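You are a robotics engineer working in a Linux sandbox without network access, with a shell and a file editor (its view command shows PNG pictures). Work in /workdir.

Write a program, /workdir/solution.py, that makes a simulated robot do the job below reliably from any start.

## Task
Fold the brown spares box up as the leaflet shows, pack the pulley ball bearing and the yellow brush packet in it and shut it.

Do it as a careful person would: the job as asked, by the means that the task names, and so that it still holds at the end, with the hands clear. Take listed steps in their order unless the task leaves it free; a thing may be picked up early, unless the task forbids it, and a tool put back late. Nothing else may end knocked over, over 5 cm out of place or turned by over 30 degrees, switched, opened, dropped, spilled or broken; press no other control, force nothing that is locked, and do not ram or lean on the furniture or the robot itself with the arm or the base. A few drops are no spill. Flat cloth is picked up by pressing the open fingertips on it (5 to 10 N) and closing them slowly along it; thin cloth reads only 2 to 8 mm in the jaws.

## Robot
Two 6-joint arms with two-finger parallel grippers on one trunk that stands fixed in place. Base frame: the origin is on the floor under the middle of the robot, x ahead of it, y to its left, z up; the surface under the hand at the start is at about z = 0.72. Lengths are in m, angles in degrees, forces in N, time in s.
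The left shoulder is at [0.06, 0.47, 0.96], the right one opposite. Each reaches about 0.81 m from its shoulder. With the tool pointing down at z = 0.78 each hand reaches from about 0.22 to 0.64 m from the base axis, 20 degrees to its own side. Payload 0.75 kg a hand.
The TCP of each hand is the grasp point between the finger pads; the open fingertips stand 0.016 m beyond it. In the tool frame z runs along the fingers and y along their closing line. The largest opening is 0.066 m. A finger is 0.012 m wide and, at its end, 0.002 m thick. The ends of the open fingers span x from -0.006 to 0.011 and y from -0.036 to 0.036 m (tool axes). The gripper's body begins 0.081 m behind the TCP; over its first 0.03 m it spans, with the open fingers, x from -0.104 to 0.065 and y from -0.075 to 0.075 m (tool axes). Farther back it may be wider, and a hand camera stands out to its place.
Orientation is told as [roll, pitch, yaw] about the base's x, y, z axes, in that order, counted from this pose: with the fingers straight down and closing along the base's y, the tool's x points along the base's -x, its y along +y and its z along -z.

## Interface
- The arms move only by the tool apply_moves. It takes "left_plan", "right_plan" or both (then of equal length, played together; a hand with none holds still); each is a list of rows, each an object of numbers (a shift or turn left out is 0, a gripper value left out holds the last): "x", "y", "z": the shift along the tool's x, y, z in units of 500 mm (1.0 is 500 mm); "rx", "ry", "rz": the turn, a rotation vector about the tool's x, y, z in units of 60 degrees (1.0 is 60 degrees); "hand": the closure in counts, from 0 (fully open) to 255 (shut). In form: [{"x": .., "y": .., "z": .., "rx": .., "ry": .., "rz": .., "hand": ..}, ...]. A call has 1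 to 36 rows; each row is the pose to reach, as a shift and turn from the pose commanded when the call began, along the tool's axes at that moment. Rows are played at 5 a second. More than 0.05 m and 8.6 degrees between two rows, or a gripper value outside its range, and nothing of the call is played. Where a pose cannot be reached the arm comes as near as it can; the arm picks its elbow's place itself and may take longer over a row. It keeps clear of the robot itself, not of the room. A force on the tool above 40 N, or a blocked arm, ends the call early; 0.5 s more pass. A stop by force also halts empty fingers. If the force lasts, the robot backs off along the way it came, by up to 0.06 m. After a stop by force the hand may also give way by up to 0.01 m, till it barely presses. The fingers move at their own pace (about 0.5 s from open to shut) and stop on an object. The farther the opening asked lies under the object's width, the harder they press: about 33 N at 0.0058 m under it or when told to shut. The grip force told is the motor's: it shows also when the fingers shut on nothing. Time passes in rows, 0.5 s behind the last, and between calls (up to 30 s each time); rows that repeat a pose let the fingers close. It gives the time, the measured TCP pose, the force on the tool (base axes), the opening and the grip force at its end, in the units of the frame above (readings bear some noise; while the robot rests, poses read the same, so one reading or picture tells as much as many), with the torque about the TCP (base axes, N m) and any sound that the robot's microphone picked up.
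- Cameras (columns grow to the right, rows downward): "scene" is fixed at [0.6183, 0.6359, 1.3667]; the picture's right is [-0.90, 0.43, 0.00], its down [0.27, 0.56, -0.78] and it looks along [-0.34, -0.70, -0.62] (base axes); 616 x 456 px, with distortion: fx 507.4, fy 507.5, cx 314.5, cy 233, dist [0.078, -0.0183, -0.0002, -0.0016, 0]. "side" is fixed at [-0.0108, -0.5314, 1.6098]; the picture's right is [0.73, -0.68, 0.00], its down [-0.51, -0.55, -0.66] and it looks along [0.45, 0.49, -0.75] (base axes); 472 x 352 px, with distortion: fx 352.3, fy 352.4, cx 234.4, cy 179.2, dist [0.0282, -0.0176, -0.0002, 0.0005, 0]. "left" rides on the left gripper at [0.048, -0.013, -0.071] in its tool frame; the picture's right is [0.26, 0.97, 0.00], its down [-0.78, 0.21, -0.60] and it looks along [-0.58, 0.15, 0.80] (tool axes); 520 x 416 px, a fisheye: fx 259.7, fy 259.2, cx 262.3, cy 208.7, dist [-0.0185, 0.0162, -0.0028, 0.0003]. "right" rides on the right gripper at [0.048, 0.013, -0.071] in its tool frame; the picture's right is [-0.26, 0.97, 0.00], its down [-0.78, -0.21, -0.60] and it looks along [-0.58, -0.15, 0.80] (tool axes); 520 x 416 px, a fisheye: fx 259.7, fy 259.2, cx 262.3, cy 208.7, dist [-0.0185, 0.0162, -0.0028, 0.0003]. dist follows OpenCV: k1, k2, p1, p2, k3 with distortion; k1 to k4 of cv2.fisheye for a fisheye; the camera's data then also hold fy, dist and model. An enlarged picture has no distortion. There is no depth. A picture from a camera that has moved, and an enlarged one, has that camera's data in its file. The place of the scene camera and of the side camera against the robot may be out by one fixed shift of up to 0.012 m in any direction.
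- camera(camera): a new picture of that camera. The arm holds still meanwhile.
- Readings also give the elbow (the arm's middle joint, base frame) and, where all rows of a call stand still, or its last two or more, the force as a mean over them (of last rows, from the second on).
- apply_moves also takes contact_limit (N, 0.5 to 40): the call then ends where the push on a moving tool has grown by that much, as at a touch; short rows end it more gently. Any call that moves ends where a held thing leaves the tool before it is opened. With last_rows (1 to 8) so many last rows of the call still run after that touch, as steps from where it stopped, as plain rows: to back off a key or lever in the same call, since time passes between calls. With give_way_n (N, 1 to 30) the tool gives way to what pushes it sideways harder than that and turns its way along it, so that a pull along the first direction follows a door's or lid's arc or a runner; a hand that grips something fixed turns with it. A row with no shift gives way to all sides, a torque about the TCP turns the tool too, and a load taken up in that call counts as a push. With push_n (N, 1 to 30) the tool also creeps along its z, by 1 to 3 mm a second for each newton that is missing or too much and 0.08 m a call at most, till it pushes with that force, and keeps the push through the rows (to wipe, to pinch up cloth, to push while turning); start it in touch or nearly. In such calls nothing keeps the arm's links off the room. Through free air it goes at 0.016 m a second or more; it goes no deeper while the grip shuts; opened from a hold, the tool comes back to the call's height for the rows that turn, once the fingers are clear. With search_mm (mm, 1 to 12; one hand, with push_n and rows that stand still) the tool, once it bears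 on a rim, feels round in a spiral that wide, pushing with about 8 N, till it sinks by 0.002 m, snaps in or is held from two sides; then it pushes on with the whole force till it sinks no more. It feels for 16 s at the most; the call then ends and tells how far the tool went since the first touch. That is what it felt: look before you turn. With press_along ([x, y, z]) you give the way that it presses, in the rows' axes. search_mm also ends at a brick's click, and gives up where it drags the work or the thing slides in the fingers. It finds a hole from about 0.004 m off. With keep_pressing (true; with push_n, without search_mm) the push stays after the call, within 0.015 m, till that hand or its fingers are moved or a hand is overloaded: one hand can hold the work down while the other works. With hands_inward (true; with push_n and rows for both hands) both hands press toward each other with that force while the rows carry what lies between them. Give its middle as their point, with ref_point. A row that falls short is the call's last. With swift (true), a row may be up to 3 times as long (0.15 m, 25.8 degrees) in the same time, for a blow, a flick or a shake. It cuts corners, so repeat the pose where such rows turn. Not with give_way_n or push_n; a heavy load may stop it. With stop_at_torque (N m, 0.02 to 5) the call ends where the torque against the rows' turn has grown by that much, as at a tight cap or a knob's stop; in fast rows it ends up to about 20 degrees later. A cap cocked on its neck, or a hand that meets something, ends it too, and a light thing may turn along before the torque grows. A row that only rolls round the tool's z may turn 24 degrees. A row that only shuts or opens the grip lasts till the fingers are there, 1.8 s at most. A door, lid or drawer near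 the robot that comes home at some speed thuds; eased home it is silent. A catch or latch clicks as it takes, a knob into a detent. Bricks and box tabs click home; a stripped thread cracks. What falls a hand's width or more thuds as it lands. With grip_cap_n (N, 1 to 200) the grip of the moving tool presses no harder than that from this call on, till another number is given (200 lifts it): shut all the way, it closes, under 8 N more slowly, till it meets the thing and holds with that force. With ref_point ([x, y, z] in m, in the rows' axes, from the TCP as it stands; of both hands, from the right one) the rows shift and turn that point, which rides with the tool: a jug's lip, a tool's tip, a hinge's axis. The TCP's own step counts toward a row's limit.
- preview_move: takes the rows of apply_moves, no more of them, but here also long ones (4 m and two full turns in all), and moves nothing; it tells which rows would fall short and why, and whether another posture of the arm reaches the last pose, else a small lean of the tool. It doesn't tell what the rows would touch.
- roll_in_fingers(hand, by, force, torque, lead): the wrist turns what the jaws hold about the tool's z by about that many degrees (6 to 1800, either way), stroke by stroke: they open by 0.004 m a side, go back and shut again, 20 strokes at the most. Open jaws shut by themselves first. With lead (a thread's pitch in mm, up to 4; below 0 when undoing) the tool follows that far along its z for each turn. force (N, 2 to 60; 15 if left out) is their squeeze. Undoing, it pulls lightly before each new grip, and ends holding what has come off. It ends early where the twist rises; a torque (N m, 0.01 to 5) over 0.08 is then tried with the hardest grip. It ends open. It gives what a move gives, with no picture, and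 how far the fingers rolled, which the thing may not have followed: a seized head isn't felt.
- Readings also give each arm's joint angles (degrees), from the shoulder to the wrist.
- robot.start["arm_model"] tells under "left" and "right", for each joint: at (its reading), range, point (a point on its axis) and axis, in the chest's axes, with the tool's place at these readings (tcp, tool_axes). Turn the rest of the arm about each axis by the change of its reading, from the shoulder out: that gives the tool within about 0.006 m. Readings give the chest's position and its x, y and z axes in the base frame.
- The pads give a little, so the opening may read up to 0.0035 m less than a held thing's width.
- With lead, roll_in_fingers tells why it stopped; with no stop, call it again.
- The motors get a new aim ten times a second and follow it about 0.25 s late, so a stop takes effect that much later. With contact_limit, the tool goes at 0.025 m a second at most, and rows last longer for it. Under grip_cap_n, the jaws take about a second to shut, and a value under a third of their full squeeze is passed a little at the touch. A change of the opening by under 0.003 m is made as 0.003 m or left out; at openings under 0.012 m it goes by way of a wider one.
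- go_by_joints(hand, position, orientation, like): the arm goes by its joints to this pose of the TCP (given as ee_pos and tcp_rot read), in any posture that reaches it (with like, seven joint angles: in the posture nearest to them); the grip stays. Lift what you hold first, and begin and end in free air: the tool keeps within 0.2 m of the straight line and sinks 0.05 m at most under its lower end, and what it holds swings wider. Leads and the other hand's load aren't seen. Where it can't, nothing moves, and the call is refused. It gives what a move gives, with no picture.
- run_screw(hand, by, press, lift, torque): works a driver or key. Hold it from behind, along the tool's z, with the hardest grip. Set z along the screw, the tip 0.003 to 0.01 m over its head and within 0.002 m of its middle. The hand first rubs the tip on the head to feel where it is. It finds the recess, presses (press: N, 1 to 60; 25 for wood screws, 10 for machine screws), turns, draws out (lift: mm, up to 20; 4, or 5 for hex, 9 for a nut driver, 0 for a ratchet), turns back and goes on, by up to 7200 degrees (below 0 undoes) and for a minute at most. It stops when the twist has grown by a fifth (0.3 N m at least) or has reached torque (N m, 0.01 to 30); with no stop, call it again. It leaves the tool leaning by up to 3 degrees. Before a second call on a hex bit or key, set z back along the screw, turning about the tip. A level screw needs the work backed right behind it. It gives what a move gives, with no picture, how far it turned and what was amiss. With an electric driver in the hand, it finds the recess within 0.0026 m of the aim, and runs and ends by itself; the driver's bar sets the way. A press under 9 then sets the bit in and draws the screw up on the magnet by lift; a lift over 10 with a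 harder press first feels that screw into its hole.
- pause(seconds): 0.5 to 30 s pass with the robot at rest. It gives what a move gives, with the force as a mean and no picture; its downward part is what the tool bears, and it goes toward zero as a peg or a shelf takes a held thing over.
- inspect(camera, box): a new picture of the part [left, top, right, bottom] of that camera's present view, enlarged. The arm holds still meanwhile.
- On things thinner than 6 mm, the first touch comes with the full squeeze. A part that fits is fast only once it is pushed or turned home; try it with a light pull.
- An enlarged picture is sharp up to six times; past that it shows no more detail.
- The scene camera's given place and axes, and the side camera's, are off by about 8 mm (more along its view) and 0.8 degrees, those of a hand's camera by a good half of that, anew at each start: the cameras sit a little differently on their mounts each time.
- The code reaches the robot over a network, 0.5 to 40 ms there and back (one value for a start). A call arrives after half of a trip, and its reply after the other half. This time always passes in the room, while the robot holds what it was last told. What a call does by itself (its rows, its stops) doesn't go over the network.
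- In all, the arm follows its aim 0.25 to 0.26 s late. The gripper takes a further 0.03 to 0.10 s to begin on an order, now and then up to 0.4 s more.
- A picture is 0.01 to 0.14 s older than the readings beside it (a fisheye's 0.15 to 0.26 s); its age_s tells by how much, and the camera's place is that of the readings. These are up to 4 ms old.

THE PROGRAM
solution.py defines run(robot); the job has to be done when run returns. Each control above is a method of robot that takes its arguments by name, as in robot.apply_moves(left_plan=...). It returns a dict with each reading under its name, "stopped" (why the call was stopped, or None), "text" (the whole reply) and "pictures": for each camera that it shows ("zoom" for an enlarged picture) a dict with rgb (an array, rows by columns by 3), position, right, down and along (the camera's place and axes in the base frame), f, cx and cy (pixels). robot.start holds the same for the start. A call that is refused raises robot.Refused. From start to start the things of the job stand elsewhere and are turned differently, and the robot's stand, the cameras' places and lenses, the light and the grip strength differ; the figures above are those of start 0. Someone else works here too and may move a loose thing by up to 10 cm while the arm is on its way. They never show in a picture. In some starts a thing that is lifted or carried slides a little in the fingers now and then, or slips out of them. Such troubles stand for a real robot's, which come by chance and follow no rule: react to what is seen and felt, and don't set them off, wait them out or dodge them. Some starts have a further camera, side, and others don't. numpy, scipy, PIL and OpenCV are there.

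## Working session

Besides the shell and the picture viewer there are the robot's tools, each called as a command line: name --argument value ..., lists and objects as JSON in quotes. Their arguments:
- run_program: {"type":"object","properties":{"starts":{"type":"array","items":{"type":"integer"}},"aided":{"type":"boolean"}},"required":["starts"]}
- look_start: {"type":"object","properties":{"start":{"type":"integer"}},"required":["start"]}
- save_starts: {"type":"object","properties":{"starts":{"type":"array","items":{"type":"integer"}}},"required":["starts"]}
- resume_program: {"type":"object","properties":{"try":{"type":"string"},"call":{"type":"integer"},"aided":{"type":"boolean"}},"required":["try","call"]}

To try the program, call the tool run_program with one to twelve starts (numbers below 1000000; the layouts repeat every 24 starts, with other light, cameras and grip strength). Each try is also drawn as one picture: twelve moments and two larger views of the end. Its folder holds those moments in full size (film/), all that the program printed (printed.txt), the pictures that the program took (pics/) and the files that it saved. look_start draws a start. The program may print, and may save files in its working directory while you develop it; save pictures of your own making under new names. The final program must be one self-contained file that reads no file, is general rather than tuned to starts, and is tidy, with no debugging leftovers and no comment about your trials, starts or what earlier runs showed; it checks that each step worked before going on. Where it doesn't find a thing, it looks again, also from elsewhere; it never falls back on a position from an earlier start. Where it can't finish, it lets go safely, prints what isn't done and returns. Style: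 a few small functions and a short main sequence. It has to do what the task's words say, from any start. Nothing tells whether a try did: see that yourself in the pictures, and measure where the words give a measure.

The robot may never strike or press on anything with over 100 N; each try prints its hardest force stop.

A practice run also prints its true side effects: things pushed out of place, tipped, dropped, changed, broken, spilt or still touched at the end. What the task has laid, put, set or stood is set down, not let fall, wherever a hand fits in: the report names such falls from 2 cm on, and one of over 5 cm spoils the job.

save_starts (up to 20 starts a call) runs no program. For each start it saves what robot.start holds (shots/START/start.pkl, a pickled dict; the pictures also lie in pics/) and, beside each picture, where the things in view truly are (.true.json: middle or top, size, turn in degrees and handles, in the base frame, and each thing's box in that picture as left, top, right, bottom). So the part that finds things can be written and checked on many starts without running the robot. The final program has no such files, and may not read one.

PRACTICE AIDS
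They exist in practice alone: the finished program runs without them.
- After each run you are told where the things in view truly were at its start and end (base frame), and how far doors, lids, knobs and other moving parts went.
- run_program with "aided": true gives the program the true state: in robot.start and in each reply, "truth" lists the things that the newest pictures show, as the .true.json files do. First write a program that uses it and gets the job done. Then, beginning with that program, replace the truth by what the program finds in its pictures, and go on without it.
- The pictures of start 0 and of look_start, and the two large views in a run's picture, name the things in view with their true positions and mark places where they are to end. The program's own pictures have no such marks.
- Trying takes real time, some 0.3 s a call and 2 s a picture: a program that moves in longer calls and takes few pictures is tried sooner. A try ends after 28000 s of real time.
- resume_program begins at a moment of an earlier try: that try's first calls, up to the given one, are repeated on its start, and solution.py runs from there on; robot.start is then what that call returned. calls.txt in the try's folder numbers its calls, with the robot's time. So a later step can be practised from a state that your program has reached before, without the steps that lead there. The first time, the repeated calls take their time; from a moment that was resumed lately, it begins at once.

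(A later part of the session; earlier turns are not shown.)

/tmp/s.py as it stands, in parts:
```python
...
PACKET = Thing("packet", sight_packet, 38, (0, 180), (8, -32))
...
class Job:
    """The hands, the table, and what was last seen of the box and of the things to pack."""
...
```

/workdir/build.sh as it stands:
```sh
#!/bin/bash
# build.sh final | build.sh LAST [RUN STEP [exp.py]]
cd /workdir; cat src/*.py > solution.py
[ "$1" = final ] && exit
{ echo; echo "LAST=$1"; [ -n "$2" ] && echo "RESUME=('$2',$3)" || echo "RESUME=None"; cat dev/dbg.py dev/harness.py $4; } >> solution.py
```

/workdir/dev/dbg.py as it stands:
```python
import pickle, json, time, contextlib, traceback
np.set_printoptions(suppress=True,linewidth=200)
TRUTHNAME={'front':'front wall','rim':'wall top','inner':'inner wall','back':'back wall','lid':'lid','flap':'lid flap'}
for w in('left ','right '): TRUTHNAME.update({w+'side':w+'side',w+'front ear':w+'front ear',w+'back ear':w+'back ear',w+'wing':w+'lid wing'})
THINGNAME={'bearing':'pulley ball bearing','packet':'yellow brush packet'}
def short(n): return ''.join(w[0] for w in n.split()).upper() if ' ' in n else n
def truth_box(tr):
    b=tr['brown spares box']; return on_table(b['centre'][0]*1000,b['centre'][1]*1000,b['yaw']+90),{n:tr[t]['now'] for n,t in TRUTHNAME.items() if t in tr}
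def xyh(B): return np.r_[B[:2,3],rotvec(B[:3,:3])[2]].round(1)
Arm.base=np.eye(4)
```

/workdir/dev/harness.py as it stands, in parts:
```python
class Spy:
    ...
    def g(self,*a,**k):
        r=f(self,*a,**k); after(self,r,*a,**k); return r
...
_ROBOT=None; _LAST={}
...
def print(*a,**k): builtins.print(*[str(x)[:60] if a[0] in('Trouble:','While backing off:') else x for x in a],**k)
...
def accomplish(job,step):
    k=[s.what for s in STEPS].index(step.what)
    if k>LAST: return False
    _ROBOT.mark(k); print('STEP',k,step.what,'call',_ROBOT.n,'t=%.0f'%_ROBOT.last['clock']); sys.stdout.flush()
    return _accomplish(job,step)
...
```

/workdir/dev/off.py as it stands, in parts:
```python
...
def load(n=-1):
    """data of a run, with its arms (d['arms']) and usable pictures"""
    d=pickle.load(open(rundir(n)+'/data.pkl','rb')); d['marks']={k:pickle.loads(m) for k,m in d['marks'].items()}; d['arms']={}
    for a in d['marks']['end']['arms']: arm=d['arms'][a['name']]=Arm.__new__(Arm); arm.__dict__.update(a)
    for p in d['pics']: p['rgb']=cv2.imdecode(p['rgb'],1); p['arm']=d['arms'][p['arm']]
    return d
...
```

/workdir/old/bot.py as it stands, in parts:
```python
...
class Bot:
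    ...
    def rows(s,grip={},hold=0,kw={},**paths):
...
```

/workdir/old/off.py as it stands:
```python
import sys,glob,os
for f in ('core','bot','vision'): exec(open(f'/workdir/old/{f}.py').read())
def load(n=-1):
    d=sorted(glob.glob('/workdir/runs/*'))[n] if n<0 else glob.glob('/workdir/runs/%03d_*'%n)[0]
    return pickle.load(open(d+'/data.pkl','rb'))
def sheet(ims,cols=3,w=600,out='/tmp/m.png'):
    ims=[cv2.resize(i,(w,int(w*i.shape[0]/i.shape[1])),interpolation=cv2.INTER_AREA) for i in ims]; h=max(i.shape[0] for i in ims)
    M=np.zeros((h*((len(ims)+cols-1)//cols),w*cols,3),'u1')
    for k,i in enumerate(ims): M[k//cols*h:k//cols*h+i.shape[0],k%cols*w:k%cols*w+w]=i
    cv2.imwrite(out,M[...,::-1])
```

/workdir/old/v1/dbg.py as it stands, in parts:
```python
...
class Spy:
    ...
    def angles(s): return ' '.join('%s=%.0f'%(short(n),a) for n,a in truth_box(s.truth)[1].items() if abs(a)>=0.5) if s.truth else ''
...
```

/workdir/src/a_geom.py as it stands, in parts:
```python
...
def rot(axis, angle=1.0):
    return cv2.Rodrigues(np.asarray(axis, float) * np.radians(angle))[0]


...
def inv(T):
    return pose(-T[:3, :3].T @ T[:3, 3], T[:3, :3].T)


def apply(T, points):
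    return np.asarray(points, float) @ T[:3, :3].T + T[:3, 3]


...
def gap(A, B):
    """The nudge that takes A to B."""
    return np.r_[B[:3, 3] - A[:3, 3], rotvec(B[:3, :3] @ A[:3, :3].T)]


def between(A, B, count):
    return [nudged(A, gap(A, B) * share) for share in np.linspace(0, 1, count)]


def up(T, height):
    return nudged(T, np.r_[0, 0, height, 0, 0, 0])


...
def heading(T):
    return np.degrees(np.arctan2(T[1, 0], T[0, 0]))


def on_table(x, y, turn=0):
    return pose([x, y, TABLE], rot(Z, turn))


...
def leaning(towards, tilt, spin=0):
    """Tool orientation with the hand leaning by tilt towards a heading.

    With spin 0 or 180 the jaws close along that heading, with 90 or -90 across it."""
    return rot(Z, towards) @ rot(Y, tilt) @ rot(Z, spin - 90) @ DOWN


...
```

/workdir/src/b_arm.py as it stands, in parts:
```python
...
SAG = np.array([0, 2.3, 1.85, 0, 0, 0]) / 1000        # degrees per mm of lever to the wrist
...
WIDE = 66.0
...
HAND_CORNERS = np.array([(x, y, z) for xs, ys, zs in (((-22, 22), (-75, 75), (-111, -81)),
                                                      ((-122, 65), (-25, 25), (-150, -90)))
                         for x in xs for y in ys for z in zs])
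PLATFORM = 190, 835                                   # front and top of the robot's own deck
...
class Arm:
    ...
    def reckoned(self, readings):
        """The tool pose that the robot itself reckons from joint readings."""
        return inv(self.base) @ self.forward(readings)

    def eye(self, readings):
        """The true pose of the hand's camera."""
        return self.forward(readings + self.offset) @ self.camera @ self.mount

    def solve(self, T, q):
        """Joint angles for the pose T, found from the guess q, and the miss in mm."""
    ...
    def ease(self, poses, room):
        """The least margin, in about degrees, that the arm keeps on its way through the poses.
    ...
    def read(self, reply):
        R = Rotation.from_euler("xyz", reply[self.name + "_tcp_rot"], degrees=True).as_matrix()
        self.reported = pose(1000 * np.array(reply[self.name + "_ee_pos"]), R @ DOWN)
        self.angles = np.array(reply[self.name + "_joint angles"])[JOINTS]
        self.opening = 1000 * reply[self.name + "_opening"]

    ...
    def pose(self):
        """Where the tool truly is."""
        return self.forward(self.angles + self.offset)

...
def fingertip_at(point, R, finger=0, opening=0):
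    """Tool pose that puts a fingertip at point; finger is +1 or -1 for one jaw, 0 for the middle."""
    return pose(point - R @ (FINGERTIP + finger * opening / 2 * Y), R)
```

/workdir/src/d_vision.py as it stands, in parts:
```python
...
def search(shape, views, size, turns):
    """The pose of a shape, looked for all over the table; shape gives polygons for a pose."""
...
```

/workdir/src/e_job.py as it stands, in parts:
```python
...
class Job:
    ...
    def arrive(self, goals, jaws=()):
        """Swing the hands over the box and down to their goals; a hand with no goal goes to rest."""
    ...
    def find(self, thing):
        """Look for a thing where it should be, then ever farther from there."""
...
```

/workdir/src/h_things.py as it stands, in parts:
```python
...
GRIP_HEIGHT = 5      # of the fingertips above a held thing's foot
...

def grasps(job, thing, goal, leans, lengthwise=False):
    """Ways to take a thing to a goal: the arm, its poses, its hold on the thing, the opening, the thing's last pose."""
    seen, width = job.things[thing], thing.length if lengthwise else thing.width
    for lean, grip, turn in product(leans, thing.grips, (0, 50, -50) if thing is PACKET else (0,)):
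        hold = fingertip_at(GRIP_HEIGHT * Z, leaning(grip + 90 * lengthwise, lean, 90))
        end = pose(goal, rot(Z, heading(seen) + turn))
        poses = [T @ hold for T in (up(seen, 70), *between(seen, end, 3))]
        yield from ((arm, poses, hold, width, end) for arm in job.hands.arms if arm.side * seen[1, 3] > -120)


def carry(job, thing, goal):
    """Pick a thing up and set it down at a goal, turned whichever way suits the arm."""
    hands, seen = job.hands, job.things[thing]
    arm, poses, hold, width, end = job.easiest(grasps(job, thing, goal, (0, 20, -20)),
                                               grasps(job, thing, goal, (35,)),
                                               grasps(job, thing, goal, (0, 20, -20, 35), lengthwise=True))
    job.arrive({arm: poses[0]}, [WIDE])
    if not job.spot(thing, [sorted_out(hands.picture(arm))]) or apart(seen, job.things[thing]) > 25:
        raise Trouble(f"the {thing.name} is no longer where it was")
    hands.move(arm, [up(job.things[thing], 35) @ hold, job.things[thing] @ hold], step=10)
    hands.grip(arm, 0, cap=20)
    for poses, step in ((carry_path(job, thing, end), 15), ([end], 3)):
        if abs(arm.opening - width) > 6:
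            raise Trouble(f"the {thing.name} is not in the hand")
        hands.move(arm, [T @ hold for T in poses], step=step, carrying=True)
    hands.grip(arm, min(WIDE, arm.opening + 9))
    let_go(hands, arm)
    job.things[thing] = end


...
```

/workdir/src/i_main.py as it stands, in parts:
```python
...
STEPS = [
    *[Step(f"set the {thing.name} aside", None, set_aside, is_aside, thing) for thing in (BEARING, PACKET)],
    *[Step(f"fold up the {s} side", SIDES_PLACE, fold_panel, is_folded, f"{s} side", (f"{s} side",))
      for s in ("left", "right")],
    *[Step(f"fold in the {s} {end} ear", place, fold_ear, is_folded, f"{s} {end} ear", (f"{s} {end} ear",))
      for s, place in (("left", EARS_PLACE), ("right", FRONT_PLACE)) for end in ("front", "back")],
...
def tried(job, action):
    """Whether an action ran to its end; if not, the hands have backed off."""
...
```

```bash
cd /workdir; python - <<'E'
p='src/h_things.py'; t=open(p).read()
old=t[t.index('    arm, poses, hold, width, end = job.easiest('):t.index('    job.arrive({arm: poses[0]}')]
t=t.replace(old,'''    arm, poses, hold, width, end = job.easiest(*[grasps(job, thing, goal, leans, lengthwise)
                                                 for lengthwise in (False, True) for leans in ((0, 20, -20), (35,))])
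''').replace('leans, lengthwise=False):','leans, lengthwise):')
open(p,'w').write(t)
E
cat > dev/tiers.py <<'E'
def experiment(j):
    """the packet goes in and out of the box with each of the later grasps"""
    e=Job.easiest; tier=[None]
    def easiest(s,*c):
        r=e(s,*(c if tier[0] is None or len(c)<4 else c[tier[0]:tier[0]+1]))
        if len(c)==4: print('   grasp',r[0].name,'lean %.0f'%np.degrees(np.arccos(-r[2][2,2])),'width',r[3],'margin %.0f'%r[0].ease(r[1],s.room))
        return r
    Job.easiest=easiest
    def tell():
        tr=_ROBOT.truth; B=truth_box(tr)[0]
        print('   truth box',xyh(B),[(n,apply(inv(B),1000*np.array(tr[THINGNAME[n]]['centre'])).round().tolist(),tr[THINGNAME[n]].get('tilt')) for n in THINGNAME if THINGNAME[n] in tr])
    accomplish(j,STEPS[13]); tell()
    for k,spot in ((1,(230,-210)),(2,(225,-210)),(3,(430,-150)),(None,(225,-210))):
        tier[0]=k; print('TIER',k)
        accomplish(j,STEPS[14]); tell()
        if k is None: break
        tier[0]=None if k==2 else k
        for goal in (spot,(400,-180)):
            if tried(j,lambda: carry(j,PACKET,on_table(*goal)[:3,3])): break
        j.find(PACKET); tell()
    j.arrive({})
E
./build.sh 99 076_start94 13 dev/tiers.py
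```

```text
(no output)
```

resume_program --try "076_start94" --call 486 --aided true

```text
start 94: the program ran to its end; ended at 1366 s after 255 calls; force stops 0; side effects: none; picture: runs/084_start94/film.png
truly, at the start (base frame, m): brown spares box middle [0.3, 0.051, 0.721], turned -61.0 degrees; pulley ball bearing middle [0.291, 0.235, 0.731], turned 17.0 degrees; brown spares box inside top [0.301, 0.052, 0.723], turned -61.0 degrees; yellow brush packet middle [0.45, -0.141, 0.731], turned -178.0 degrees; brown spares box right side middle [0.348, -0.038, 0.721], turned to 0.0 degrees (shut 90.0, open 0.0); brown spares box right back ear middle [0.419, 0.001, 0.721], turned to 0.0 degrees (shut 90.0, open 0.0); brown spares box right front ear middle [0.276, -0.077, 0.721], turned to -0.0 degrees (shut 90.0, open 0.0); brown spares box right lid wing middle [0.484, 0.047, 0.721], turned to 0.0 degrees (shut 90.0, open 0.0); brown spares box back wall middle [0.371, 0.09, 0.721], turned to -0.0 degrees (shut 90.0, open 0.0); brown spares box front wall middle [0.228, 0.012, 0.721], turned to -0.0 degrees (shut 90.0, open 0.0); brown spares box wall top middle [0.208, 0.001, 0.721], turned to -0.0 degrees (shut 90.0, open 0.0); brown spares box left back ear middle [0.322, 0.178, 0.721], turned to 0.0 degrees (shut 90.0, open 0.0); brown spares box left lid wing middle [0.396, 0.208, 0.721], turned to 0.0 degrees (shut 90.0, open 0.0); brown spares box lid middle [0.438, 0.126, 0.721], turned to -0.0 degrees (shut 90.0, open 0.0); brown spares box inner wall middle [0.188, -0.009, 0.721], turned to 0.0 degrees (shut 90.0, open 0.0); brown spares box left side middle [0.251, 0.14, 0.721], turned to 0.0 degrees (shut 90.0, open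 0.0)
truly, at the end (base frame, m): brown spares box middle [0.265, 0.072, 0.721], turned -101.0 degrees; pulley ball bearing middle [0.295, 0.109, 0.734], turned 17.0 degrees; brown spares box inside top [0.267, 0.072, 0.723], turned -101.0 degrees; yellow brush packet middle [0.256, 0.044, 0.734], turned -14.0 degrees; brown spares box left side middle [0.281, 0.153, 0.741], turned to 88.2 degrees (shut 90.0, open 0.0); brown spares box left back ear middle [0.336, 0.12, 0.741], turned to 85.7 degrees (shut 90.0, open 0.0); brown spares box left lid wing middle [0.436, 0.117, 0.736], turned to 95.0 degrees (shut 90.0, open 0.0); brown spares box wall top middle [0.208, 0.083, 0.761], turned to 79.9 degrees (shut 90.0, open 0.0); leaflet middle [0.678, -0.318, 0.853], turned -94.0 degrees; brown spares box inner wall middle [0.212, 0.082, 0.743], turned to 98.9 degrees (shut 90.0, open 0.0); brown spares box front wall middle [0.205, 0.084, 0.741], turned to 89.3 degrees (shut 90.0, open 0.0); brown spares box back wall middle [0.345, 0.057, 0.722], turned to 0.1 degrees (shut 90.0, open 0.0); brown spares box right lid wing middle [0.408, -0.032, 0.736], turned to 94.0 degrees (shut 90.0, open 0.0); brown spares box lid middle [0.42, 0.043, 0.722], turned to -0.1 degrees (shut 90.0, open 0.0); brown spares box right back ear middle [0.312, 0.002, 0.742], turned to 89.1 degrees (shut 90.0, open 0.0); brown spares box lid flap middle [0.485, 0.03, 0.733], turned to 47.5 degrees (shut 90.0, open 0.0)
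truly, parts that move: brown spares box right side turns from 90 (shut) to 0 (open) degrees: 0 at the start, 0 to 89.7 on the way, 88.2 at the end; brown spares box right back ear turns from 90 (shut) to 0 (open) degrees: 0 at the start, 0 to 89.1 on the way, 89.1 at the end; brown spares box right front ear turns from 90 (shut) to 0 (open) degrees: -0 at the start, -0 to 89.5 on the way, 89.5 at the end; brown spares box right lid wing turns from 90 (shut) to 0 (open) degrees: 0 at the start, 0 to 94.1 on the way, 94 at the end; brown spares box back wall turns from 90 (shut) to 0 (open) degrees: -0 at the start, -0.1 to 0.1 on the way, 0.1 at the end; brown spares box front wall turns from 90 (shut) to 0 (open) degrees: -0 at the start, -0 to 89.3 on the way, 89.3 at the end; brown spares box wall top turns from 90 (shut) to 0 (open) degrees: -0 at the start, -0 to 79.9 on the way, 79.9 at the end; brown spares box left back ear turns from 90 (shut) to 0 (open) degrees: 0 at the start, 0 to 85.7 on the way, 85.7 at the end
```

```bash
cd /workdir; ./build.sh final; cat runs/084_start94/log.txt
```

```text
STEP 13 pack the bearing call 486 t=994
   grasp left lean 20 width 52 margin 26
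  #489 spot bearing 1.93 [290. 375.   0.] off [1. 1.] 0
  #501 look [276.4  87.4 -12.9] off [3.4 0.4 0.1] pur 0.99 
  #504 spot bearing 2.19 [302.7 111.3   0. ] off [3.7 0.3] 0
   truth box [273.  87. -13.] [('bearing', [20.0, 29.0, 14.0], 0), ('packet', [279.0, -284.0, 11.0], 0)]
TIER 1
STEP 14 pack the packet call 504 t=1026
Trouble: no hand can get there
  #515 look [276.2  87.3 -12.9] off [3.2 0.3 0.1] pur 0.99 
  #518 spot packet 1.11 [ 485.  -251.7  -44. ] off [4.  1.3] 3
Trouble: no hand can get there
  #529 look [276.8  87.8 -12.9] off [3.8 0.8 0.1] pur 0.98 
  #532 spot packet 1.06 [ 485.  -251.7  -47. ] off [4.  1.3] 0
Trouble: no hand can get there
  #543 look [276.5  87.1 -12.8] off [3.5 0.1 0.2] pur 0.99 
  #546 spot packet 1.07 [ 484.4 -251.7  -48. ] off [3.4 1.3] -1
Trouble: no hand can get there
  #557 look [276.5  87.4 -12.9] off [3.5 0.4 0.1] pur 0.99 
  #560 spot packet 1.11 [ 485.  -251.7  -44. ] off [4.  1.3] 3
Trouble: no hand can get there
  #571 look [276.8  87.5 -12.9] off [3.8 0.5 0.1] pur 0.99 
  #574 spot packet 1.09 [ 485.  -251.7  -46. ] off [4.  1.3] 1
Trouble: no hand can get there
  #585 look [276.6  87.1 -12.8] off [3.6 0.1 0.2] pur 0.99 
  #588 spot packet 1.07 [ 485.  -251.7  -47. ] off [4.  1.3] 0
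Trouble: no hand can get there
  #599 look [276.6  87.3 -12.9] off [3.6 0.3 0.1] pur 0.99 
  #602 spot packet 1.11 [ 485.  -251.7  -44. ] off [4.  1.3] 3
Trouble: no hand can get there
  #613 look [276.5  87.2 -12.8] off [3.5 0.2 0.2] pur 0.99 
  #616 spot packet 1.11 [ 485.  -251.7  -44. ] off [4.  1.3] 3
Trouble: no hand can get there
  #627 look [276.5  87.2 -12.8] off [3.5 0.2 0.2] pur 0.99 
  #630 spot packet 1.10 [ 485.  -251.5  -44. ] off [4.  1.5] 3
   truth box [273.  87. -13.] [('bearing', [20.0, 29.0, 14.0], 0), ('packet', [279.0, -284.0, 11.0], 0)]
Trouble: no hand can get there
   grasp right lean 35 width 38 margin 23
  #639 spot packet 1.14 [ 483.1 -252.   -46.5] off [2.1 1. ] 0
  #649 spot packet 1.08 [ 401.3 -180.   -44. ] off [3.3 0. ] 1
   truth box [273.  87. -13.] [('bearing', [20.0, 29.0, 14.0], 0), ('packet', [182.0, -232.0, 11.0], 0)]
TIER 2
STEP 14 pack the packet call 649 t=1197
   grasp right lean 0 width 56 margin 5
  #652 spot packet 1.13 [ 401.  -179.5  -44. ] off [3.  0.5] 1
  #664 look [275.9  85.2 -12.5] off [2.9 0.2 0.5] pur 0.99 
  #667 spot packet 1.14 [269.7  51.7 -90. ] off [ 4.7 -0.3] 5
   truth box [273.  85. -13.] [('bearing', [19.0, 31.0, 14.0], 0), ('packet', [-0.0, -34.0, 14.0], 0)]
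   grasp right lean 35 width 38 margin 2
  #670 spot packet 1.19 [267.6  52.8 -95. ] off [2.6 0.8] 0
Trouble: right hand out of reach, approached as far as the arm can
   grasp right lean 0 width 56 margin 5
  #681 spot packet 1.14 [270.5  52.6 -96. ] off [5.5 0.6] -1
  #691 spot packet 1.11 [ 395.1 -183.4  -92. ] off [4.1 0.6] 2
   truth box [273.  84. -12.] [('bearing', [21.0, 35.0, 14.0], 0), ('packet', [171.0, -238.0, 11.0], 0)]
TIER 3
STEP 14 pack the packet call 691 t=1271
   grasp right lean 35 width 56 margin 6
  #694 spot packet 1.16 [ 395.5 -181.7  -90. ] off [4.5 2.3] 4
  #706 look [269.2  75.5 -11. ] off [3.2 0.5 0. ] pur 0.98 
  #709 spot packet 1.20 [ 265.3   58.2 -144.3] off [4.3 0.2] 1
   truth box [266.  75. -11.] [('bearing', [22.0, 37.0, 14.0], 0), ('packet', [-2.0, -18.0, 14.0], 0)]
   grasp right lean 35 width 56 margin 14
  #712 spot packet 1.18 [ 264.7   58.3 -146. ] off [3.7 0.3] -1
  #722 spot packet 1.14 [ 433.3 -152.8  166. ] off [3.3 1.2] 0
   truth box [265.  72. -11.] [('bearing', [22.0, 42.0, 14.0], 0), ('packet', [205.0, -190.0, 11.0], 0)]
TIER None
STEP 14 pack the packet call 722 t=1327
   grasp right lean 20 width 38 margin 5
  #725 spot packet 1.09 [ 432.8 -153.8  166. ] off [2.8 0.2] 0
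  #737 look [268.5  72.1 -10.5] off [3.5 0.1 0.5] pur 0.99 
  #740 spot packet 1.23 [259.9  43.4 166. ] off [ 3.9 -0.6] 0
   truth box [265.  72. -11.] [('bearing', [22.0, 42.0, 14.0], 0), ('packet', [-3.0, -29.0, 14.0], 0)]
calls 741 sim 1366 real 342 cpu 20 04:31:34
END front=89 rim=80 inner=99 back=0 lid=-0 flap=48 LS=88 LFE=90 LBE=86 LW=95 RS=88 RFE=90 RBE=89 RW=94
```

```bash
cd /workdir; python - <<'E'
exec(open('/workdir/dev/off.py').read())
d=load('084_start94')
for e in d['log']:
    if 667<=e['n']<=680 and 'right_opening' in e:
        a=d['arms']['right']; a.read(e)
        print(e['n'],e['call'],a.pose[:3,3].round(),e['goal']['right'][0][:3,3].round(),a.angles.round(),'op%.0f'%a.opening,{k:v for k,v in e.items() if 'reach' in k})
print(d['arms']['right'].limits)
E
```

```text
668 apply_moves [270.  40. 807.] [270.  41. 807.] [ 64.  36.  95.  38.  24. 116.] op64 {}
669 pause [269.  40. 805.] [270.  41. 807.] [ 64.  36.  95.  39.  24. 116.] op64 {}
671 apply_moves [267.  42. 779.] [267.  42. 737.] [ 65.  40.  95.  43.  19. 115.] op64 {'right hand out of reach, approached as far as the arm can': "row 4 (row 4: the arm would meet the robot's body; short by 0.008 m and 1.0 degrees)"}
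672 apply_moves [268.  42. 779.] [267.  42. 779.] [ 65.  40.  96.  43.  19. 114.] op64 {}
673 apply_moves [268.  42. 779.] [267.  42. 779.] [ 65.  40.  96.  43.  19. 114.] op64 {}
674 apply_moves [266.  27. 804.] [266.  28. 810.] [ 64.  34.  99.  40.  21. 117.] op64 {}
675 apply_moves [268.  26. 845.] [266.  28. 850.] [ 64.  29.  98.  30.  25. 128.] op64 {}
676 go_by_joints [268.  27. 847.] [266.  28. 850.] [ 64.  29.  98.  30.  25. 129.] op64 {}
677 go_by_joints [267.  26. 846.] [266.  28. 850.] [ 64.  29.  98.  29.  26. 129.] op64 {}
678 apply_moves [267.  25. 855.] [267.  26. 855.] [ 64.  28.  98.  27.  27. 130.] op64 {}
679 apply_moves [269.  53. 813.] [270.  53. 811.] [70. 54. 52. -4. 76. 73.] op64 {}
680 pause [269.  52. 812.] [270.  53. 811.] [70. 54. 52. -4. 76. 73.] op64 {}
[[-175. -104.    2. -175. -105. -175.]
 [ 175.   70.  178.  175.  126.  175.]]
```

```bash
cd /workdir; cat > dev/deck.py <<'E'
def experiment(j):
    """where the robot itself refuses to go near its deck"""
    h=j.hands
    for arm,y in ((h.right,-200),(h.right,40),(h.left,200)):
      for towards,lean in ((0,0),(90,0),(45,0),(-45,0),(180,0),(90,20),(-90,20),(90,-20),(-90,-20),(45,20),(-45,20),(0,20),(180,-20),(135,-20),(45,35),(-45,35),(-70,35),(70,35),(-90,35),(0,35)):
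        hold=fingertip_at(GRIP_HEIGHT*Z,leaning(towards,lean,90)); xs=np.arange(330,189,-4.)
        poses=[on_table(x,y)@hold for x in xs]
        if arm.ease([up(poses[0],70),poses[0]],j.room)<-3: continue
        j.arrive({arm:up(poses[0],70)},[WIDE]); q=arm.goal_q; rows=[]
        for T in poses:
            q=arm.solve(T,q)[0]; s=gap(np.eye(4),inv(arm.sent)@arm.reckoned(q-arm.offset+SAG*0+np.array([0,-.75,-.35,0,0,0])))/[500,500,500,60,60,60]
            rows.append(dict(zip(("x","y","z","rx","ry","rz"),s.tolist())))
        r=_ROBOT.r.preview_move(**{arm.name+'_plan':rows}); m=re.search(r'rows? (\d+)',r['text']); k=int(m[1])-1 if m else None
        if k is not None:
            x,_,z=apply(poses[k],HAND_CORNERS).T
            print(arm.name,y,towards,lean,'x',xs[k],'deck %.0f'%np.maximum(x-PLATFORM[0],z-PLATFORM[1]).min(),'|',r['text'][:150].replace('\n',' ') if 'body' not in r['text'] else 'body')
        else: print(arm.name,y,towards,lean,'free',r['text'][:60].replace('\n',' '))
    j.arrive({})
E
./build.sh 99 076_start94 13 dev/deck.py
```

```text
(no output)
```

resume_program --try "076_start94" --call 486 --aided true

```text
start 94: the program ran to its end; ended at 1302 s after 159 calls; force stops 0; side effects: none; picture: runs/085_start94/film.png
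truly, at the start (base frame, m): brown spares box middle [0.3, 0.051, 0.721], turned -61.0 degrees; pulley ball bearing middle [0.291, 0.235, 0.731], turned 17.0 degrees; brown spares box inside top [0.301, 0.052, 0.723], turned -61.0 degrees; yellow brush packet middle [0.45, -0.141, 0.731], turned -178.0 degrees; brown spares box right side middle [0.348, -0.038, 0.721], turned to 0.0 degrees (shut 90.0, open 0.0); brown spares box right back ear middle [0.419, 0.001, 0.721], turned to 0.0 degrees (shut 90.0, open 0.0); brown spares box right front ear middle [0.276, -0.077, 0.721], turned to -0.0 degrees (shut 90.0, open 0.0); brown spares box right lid wing middle [0.484, 0.047, 0.721], turned to 0.0 degrees (shut 90.0, open 0.0); brown spares box back wall middle [0.371, 0.09, 0.721], turned to -0.0 degrees (shut 90.0, open 0.0); brown spares box front wall middle [0.228, 0.012, 0.721], turned to -0.0 degrees (shut 90.0, open 0.0); brown spares box wall top middle [0.208, 0.001, 0.721], turned to -0.0 degrees (shut 90.0, open 0.0); brown spares box left back ear middle [0.322, 0.178, 0.721], turned to 0.0 degrees (shut 90.0, open 0.0); brown spares box left lid wing middle [0.396, 0.208, 0.721], turned to 0.0 degrees (shut 90.0, open 0.0); brown spares box lid middle [0.438, 0.126, 0.721], turned to -0.0 degrees (shut 90.0, open 0.0); brown spares box inner wall middle [0.188, -0.009, 0.721], turned to 0.0 degrees (shut 90.0, open 0.0); brown spares box left side middle [0.251, 0.14, 0.721], turned to 0.0 degrees (shut 90.0, open 0.0)
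truly, at the end (base frame, m): brown spares box middle [0.276, 0.079, 0.722], turned -102.0 degrees; pulley ball bearing middle [0.289, 0.374, 0.731], turned 18.0 degrees; brown spares box inside top [0.277, 0.079, 0.723], turned -102.0 degrees; yellow brush packet middle [0.481, -0.253, 0.731], turned 133.0 degrees; brown spares box left side middle [0.293, 0.159, 0.741], turned to 88.3 degrees (shut 90.0, open 0.0); brown spares box left back ear middle [0.347, 0.125, 0.742], turned to 85.7 degrees (shut 90.0, open 0.0); brown spares box left lid wing middle [0.448, 0.119, 0.736], turned to 95.1 degrees (shut 90.0, open 0.0); brown spares box wall top middle [0.219, 0.092, 0.761], turned to 79.9 degrees (shut 90.0, open 0.0); brown spares box inner wall middle [0.222, 0.091, 0.743], turned to 98.9 degrees (shut 90.0, open 0.0); leaflet middle [0.678, -0.318, 0.853], turned -94.0 degrees; brown spares box front wall middle [0.215, 0.092, 0.741], turned to 89.3 degrees (shut 90.0, open 0.0); brown spares box back wall middle [0.355, 0.062, 0.722], turned to -0.1 degrees (shut 90.0, open 0.0); brown spares box lid middle [0.429, 0.045, 0.721], turned to 0.1 degrees (shut 90.0, open 0.0); brown spares box right lid wing middle [0.415, -0.03, 0.736], turned to 94.1 degrees (shut 90.0, open 0.0); brown spares box right back ear middle [0.32, 0.009, 0.741], turned to 89.1 degrees (shut 90.0, open 0.0); brown spares box lid flap middle [0.494, 0.031, 0.733], turned to 47.5 degrees (shut 90.0, open 0.0)
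truly, parts that move: brown spares box right side turns from 90 (shut) to 0 (open) degrees: 0 at the start, 0 to 89.7 on the way, 89.7 at the end; brown spares box right back ear turns from 90 (shut) to 0 (open) degrees: 0 at the start, 0 to 89.1 on the way, 89.1 at the end; brown spares box right front ear turns from 90 (shut) to 0 (open) degrees: -0 at the start, -0 to 89.5 on the way, 89.5 at the end; brown spares box right lid wing turns from 90 (shut) to 0 (open) degrees: 0 at the start, 0 to 94.1 on the way, 94.1 at the end; brown spares box back wall turns from 90 (shut) to 0 (open) degrees: -0 at the start, -0.1 to -0 on the way, -0.1 at the end; brown spares box front wall turns from 90 (shut) to 0 (open) degrees: -0 at the start, -0 to 89.3 on the way, 89.3 at the end; brown spares box wall top turns from 90 (shut) to 0 (open) degrees: -0 at the start, -0 to 79.9 on the way, 79.9 at the end; brown spares box left back ear turns from 90 (shut) to 0 (open) degrees: 0 at the start, 0 to 85.7 on the way, 85.7 at the end
```

```bash
cd /workdir; ./build.sh final; cat runs/085_start94/log.txt
```

```text
right -200 0 0 x 238.0 deck -4 | body
right -200 90 0 x 250.0 deck -13 | body
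right -200 45 0 x 238.0 deck -13 | body
right -200 -45 0 x 230.0 deck -13 | body
right -200 180 0 x 214.0 deck -4 | body
right -200 90 20 x 246.0 deck -19 | body
right -200 -90 20 x 254.0 deck -11 | body
right -200 90 -20 x 254.0 deck -11 | body
right -200 -90 -20 x 246.0 deck -19 | body
right -200 45 20 x 214.0 deck -12 | body
right -200 -45 20 x 218.0 deck -12 | body
right -200 0 20 x 198.0 deck 11 | body
right -200 180 -20 free every row is in reach
right -200 135 -20 x 218.0 deck -11 | body
right -200 45 35 x 202.0 deck -13 | body
right -200 -45 35 x 206.0 deck -9 | body
right -200 -70 35 x 234.0 deck -13 | body
right -200 70 35 x 226.0 deck -19 | body
right -200 -90 35 x 254.0 deck -11 | body
right -200 0 35 free every row is in reach
right 40 0 0 x 238.0 deck -4 | body
right 40 90 0 x 250.0 deck -13 | body
right 40 45 0 x 238.0 deck -13 | body
right 40 -45 0 x 234.0 deck -13 | body
right 40 180 0 x 218.0 deck -4 | body
right 40 -90 20 x 254.0 deck -11 | body
right 40 90 -20 x 254.0 deck -11 | body
right 40 -45 20 x 218.0 deck -12 | body
right 40 135 -20 x 218.0 deck -11 | body
right 40 -45 35 x 210.0 deck -5 | body
right 40 -70 35 x 238.0 deck -9 | body
right 40 -90 35 x 258.0 deck -7 | body
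left 200 0 0 x 242.0 deck -4 | body
left 200 90 0 x 254.0 deck -11 | body
left 200 45 0 x 234.0 deck -13 | body
left 200 -45 0 x 246.0 deck -11 | body
left 200 180 0 x 286.0 deck -4 | body
left 200 90 20 x 262.0 deck -3 | body
left 200 -90 20 x 254.0 deck -11 | body
left 200 90 -20 x 254.0 deck -11 | body
left 200 -90 -20 x 262.0 deck -3 | body
left 200 45 20 x 222.0 deck -11 | body
left 200 -45 20 x 218.0 deck -12 | body
left 200 0 20 x 206.0 deck 11 | body
left 200 180 -20 x 190.0 deck 11 | body
left 200 45 35 x 214.0 deck -1 | body
left 200 -45 35 x 206.0 deck -9 | body
left 200 -70 35 x 230.0 deck -17 | body
left 200 70 35 x 242.0 deck -5 | body
left 200 -90 35 x 250.0 deck -15 | body
left 200 0 35 free every row is in reach
calls 594 sim 1302 real 292 cpu 6 04:37:53
END front=89 rim=80 inner=99 back=-0 lid=0 flap=48 LS=88 LFE=90 LBE=86 LW=95 RS=90 RFE=90 RBE=89 RW=94
```

```bash
cd /workdir; cat > dev/edge.py <<'E'
def experiment(j):
    """the packet is put at the table's edge at several headings and fetched from there"""
    global grasps
    e=Job.easiest; g=grasps; want=[None]
    def easiest(s,*c):
        r=e(s,*c)
        if len(c)==4: print('   grasp',r[0].name,'lean %.0f'%np.degrees(np.arccos(-r[2][2,2])),'width',r[3],'margin %.0f'%r[0].ease(r[1],s.room))
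        return r
    Job.easiest=easiest
    def grasps(job,thing,goal,leans,lengthwise):
        if want[0] is None: yield from g(job,thing,goal,leans,lengthwise); return
        seen=job.things[thing]; turn=(want[0]-heading(seen)+90)%180-90; end=pose(goal,rot(Z,heading(seen)+turn))
        for arm,poses,hold,width,_ in list(g(job,thing,goal,leans,lengthwise))[::3]:
            yield arm,[T@hold for T in (up(seen,70),*between(seen,end,3))],hold,width,end
    def tell():
        t=_ROBOT.truth[THINGNAME['packet']]; print('   truth',t['centre'],t['yaw'],t['tilt'])
    def go(spot,hd):
        want[0]=hd
        for _ in range(2):
            ok=tried(j,lambda: carry(j,PACKET,on_table(*spot)[:3,3])); j.find(PACKET)
            if ok: break
        tell()
    for spot,hd in (((222,-210),-41),((215,-260),-65),((225,-180),90),((212,-230),55),((245,-200),70)):
        print('AT',spot,hd); go((370,-210),hd); go(spot,hd); print(' fetch')
        if hd==70: want[0]=None; accomplish(j,STEPS[14]); tell()
        else: go((370,-210),None)
    j.arrive({})
E
./build.sh 99 076_start94 13 dev/edge.py
```

```text
(no output)
```

resume_program --try "076_start94" --call 486 --aided true

```text
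start 94: the program ran to its end; ended at 1347 s after 201 calls; force stops 0; side effects: none; picture: runs/086_start94/film.png
truly, at the start (base frame, m): brown spares box middle [0.3, 0.051, 0.721], turned -61.0 degrees; pulley ball bearing middle [0.291, 0.235, 0.731], turned 17.0 degrees; brown spares box inside top [0.301, 0.052, 0.723], turned -61.0 degrees; yellow brush packet middle [0.45, -0.141, 0.731], turned -178.0 degrees; brown spares box right side middle [0.348, -0.038, 0.721], turned to 0.0 degrees (shut 90.0, open 0.0); brown spares box right back ear middle [0.419, 0.001, 0.721], turned to 0.0 degrees (shut 90.0, open 0.0); brown spares box right front ear middle [0.276, -0.077, 0.721], turned to -0.0 degrees (shut 90.0, open 0.0); brown spares box right lid wing middle [0.484, 0.047, 0.721], turned to 0.0 degrees (shut 90.0, open 0.0); brown spares box back wall middle [0.371, 0.09, 0.721], turned to -0.0 degrees (shut 90.0, open 0.0); brown spares box front wall middle [0.228, 0.012, 0.721], turned to -0.0 degrees (shut 90.0, open 0.0); brown spares box wall top middle [0.208, 0.001, 0.721], turned to -0.0 degrees (shut 90.0, open 0.0); brown spares box left back ear middle [0.322, 0.178, 0.721], turned to 0.0 degrees (shut 90.0, open 0.0); brown spares box left lid wing middle [0.396, 0.208, 0.721], turned to 0.0 degrees (shut 90.0, open 0.0); brown spares box lid middle [0.438, 0.126, 0.721], turned to -0.0 degrees (shut 90.0, open 0.0); brown spares box inner wall middle [0.188, -0.009, 0.721], turned to 0.0 degrees (shut 90.0, open 0.0); brown spares box left side middle [0.251, 0.14, 0.721], turned to 0.0 degrees (shut 90.0, open 0.0)
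truly, at the end (base frame, m): brown spares box middle [0.272, 0.076, 0.721], turned -102.0 degrees; pulley ball bearing middle [0.289, 0.374, 0.731], turned 18.0 degrees; brown spares box inside top [0.273, 0.075, 0.723], turned -102.0 degrees; yellow brush packet middle [0.267, 0.051, 0.734], turned 19.0 degrees; brown spares box left side middle [0.289, 0.156, 0.741], turned to 88.3 degrees (shut 90.0, open 0.0); brown spares box left back ear middle [0.343, 0.122, 0.741], turned to 85.7 degrees (shut 90.0, open 0.0); brown spares box left lid wing middle [0.444, 0.117, 0.736], turned to 95.0 degrees (shut 90.0, open 0.0); brown spares box wall top middle [0.214, 0.088, 0.761], turned to 79.9 degrees (shut 90.0, open 0.0); leaflet middle [0.678, -0.318, 0.853], turned -94.0 degrees; brown spares box inner wall middle [0.218, 0.087, 0.742], turned to 98.9 degrees (shut 90.0, open 0.0); brown spares box front wall middle [0.211, 0.089, 0.741], turned to 89.3 degrees (shut 90.0, open 0.0); brown spares box back wall middle [0.351, 0.059, 0.722], turned to 0.0 degrees (shut 90.0, open 0.0); brown spares box right lid wing middle [0.412, -0.032, 0.736], turned to 94.1 degrees (shut 90.0, open 0.0); brown spares box lid middle [0.426, 0.043, 0.721], turned to -0.0 degrees (shut 90.0, open 0.0); brown spares box right back ear middle [0.317, 0.006, 0.741], turned to 89.1 degrees (shut 90.0, open 0.0); brown spares box lid flap middle [0.491, 0.03, 0.733], turned to 47.5 degrees (shut 90.0, open 0.0)
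truly, parts that move: brown spares box right side turns from 90 (shut) to 0 (open) degrees: 0 at the start, 0 to 89.7 on the way, 89.6 at the end; brown spares box right back ear turns from 90 (shut) to 0 (open) degrees: 0 at the start, 0 to 89.1 on the way, 89.1 at the end; brown spares box right front ear turns from 90 (shut) to 0 (open) degrees: -0 at the start, -0 to 89.5 on the way, 89.5 at the end; brown spares box right lid wing turns from 90 (shut) to 0 (open) degrees: 0 at the start, 0 to 94.1 on the way, 94.1 at the end; brown spares box back wall turns from 90 (shut) to 0 (open) degrees: -0 at the start, -0.1 to -0 on the way, 0 at the end; brown spares box front wall turns from 90 (shut) to 0 (open) degrees: -0 at the start, -0 to 89.3 on the way, 89.3 at the end; brown spares box wall top turns from 90 (shut) to 0 (open) degrees: -0 at the start, -0 to 79.9 on the way, 79.9 at the end; brown spares box left back ear turns from 90 (shut) to 0 (open) degrees: 0 at the start, 0 to 85.7 on the way, 85.7 at the end
```

```bash
cd /workdir; ./build.sh final; grep -v " spot " runs/086_start94/log.txt
```

```text
AT (222, -210) -41
   grasp right lean 0 width 38 margin 21
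   truth [0.365, -0.21, 0.731] 138.0 0
   grasp right lean 35 width 38 margin 6
   truth [0.216, -0.209, 0.731] 139.0 0
 fetch
   grasp right lean 35 width 38 margin 6
   truth [0.366, -0.211, 0.731] 141.0 0
AT (215, -260) -65
   grasp right lean 20 width 38 margin 30
   truth [0.37, -0.211, 0.731] 115.0 0
   grasp right lean 20 width 56 margin 3
   truth [0.207, -0.264, 0.731] 116.0 0
 fetch
   grasp right lean 35 width 56 margin 9
   truth [0.368, -0.211, 0.731] 116.0 0
AT (225, -180) 90
   grasp right lean 0 width 38 margin 29
   truth [0.367, -0.209, 0.731] 89.0 0
   grasp right lean 20 width 56 margin 16
   truth [0.219, -0.182, 0.731] 89.0 0
 fetch
   grasp right lean 20 width 56 margin 16
   truth [0.37, -0.212, 0.731] 87.0 0
AT (212, -230) 55
   grasp right lean 0 width 38 margin 29
   truth [0.368, -0.209, 0.731] 54.0 0
   grasp right lean 35 width 56 margin 6
   truth [0.207, -0.229, 0.731] 54.0 0
 fetch
   grasp right lean 35 width 56 margin 4
   truth [0.367, -0.211, 0.731] 52.0 0
AT (245, -200) 70
   grasp right lean 0 width 38 margin 29
   truth [0.37, -0.208, 0.731] 71.0 0
   grasp right lean 20 width 56 margin 16
   truth [0.238, -0.201, 0.731] 69.0 0
 fetch
STEP 14 pack the packet call 668 t=1315
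   grasp right lean 20 width 56 margin 7
  #683 look [275.   76.3 -11.8] off [3.  0.3 0.2] pur 0.99 
   truth [0.267, 0.051, 0.734] 19.0 0
calls 687 sim 1347 real 421 cpu 15 04:46:19
END front=89 rim=80 inner=99 back=0 lid=-0 flap=48 LS=88 LFE=90 LBE=86 LW=95 RS=90 RFE=90 RBE=89 RW=94
```

```bash
cd /workdir; ./build.sh final; cp solution.py old/final_087.py; diff old/final_082.py solution.py; awk 'length>120' solution.py | wc -l; python -c "import solution"
```

```text
712,714c712,714
< Thing = namedtuple("Thing", "name sight width grips slot")     # grips: turns of the hand that can hold it
< BEARING = Thing("bearing", sight_bearing, 52, range(0, 360, 45), (16, 38))
< PACKET = Thing("packet", sight_packet, 38, (0, 180), (-2, -33))
---
> Thing = namedtuple("Thing", "name sight width length grips slot")     # grips: turns of the hand that hold it across
> BEARING = Thing("bearing", sight_bearing, 52, 52, range(0, 360, 45), (16, 38))
> PACKET = Thing("packet", sight_packet, 38, 56, (0, 180), (-2, -33))
756,759c756,766
<     def easiest(self, options):
<         """Of options (arm, poses, ...), the one that its arm runs through with most to spare."""
<         margins = [arm.ease(poses, self.room) for arm, poses, *_ in options]
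<         if max(margins) < -3:
---
>     def easiest(self, *choices):
>         """Of options (arm, poses, ...), the one that its arm runs through with most to spare.
> 
>         Each choice lists options; a later one counts only where the earlier ones are tight."""
>         rated = []
>         for options in choices:
>             rated += [(option[0].ease(option[1], self.room), option) for option in options]
>             margin, best = max(rated, key=lambda pair: pair[0])
>             if margin > 3:
>                 break
>         if margin < -3:
761c768
<         return options[int(np.argmax(margins))]
---
>         return best
1292a1300,1309
> def grasps(job, thing, goal, leans, lengthwise):
>     """Ways to take a thing to a goal: the arm, its poses, its hold on the thing, the opening, the thing's last pose."""
>     seen, width = job.things[thing], thing.length if lengthwise else thing.width
>     for lean, grip, turn in product(leans, thing.grips, (0, 50, -50) if thing is PACKET else (0,)):
>         hold = fingertip_at(GRIP_HEIGHT * Z, leaning(grip + 90 * lengthwise, lean, 90))
>         end = pose(goal, rot(Z, heading(seen) + turn))
>         poses = [T @ hold for T in (up(seen, 70), *between(seen, end, 3))]
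>         yield from ((arm, poses, hold, width, end) for arm in job.hands.arms if arm.side * seen[1, 3] > -120)
> 
> 
1296,1304c1313,1314
<     options = []
<     for lean in (0, 20, -20):
<         for grip in thing.grips:
<             hold = fingertip_at(GRIP_HEIGHT * Z, leaning(grip, lean, 90))
<             for turn in (0, 50, -50) if thing is PACKET else (0,):
<                 end = pose(goal, rot(Z, heading(seen) + turn))
<                 poses = [T @ hold for T in (up(seen, 70), *between(seen, end, 3))]
<                 options += [(arm, poses, hold, end) for arm in hands.arms if arm.side * seen[1, 3] > -120]
<     arm, poses, hold, end = job.easiest(options)
---
>     arm, poses, hold, width, end = job.easiest(*[grasps(job, thing, goal, leans, lengthwise)
>                                                  for lengthwise in (False, True) for leans in ((0, 20, -20), (35,))])
1311c1321
<         if abs(arm.opening - thing.width) > 6:
---
>         if abs(arm.opening - width) > 6:
0
```

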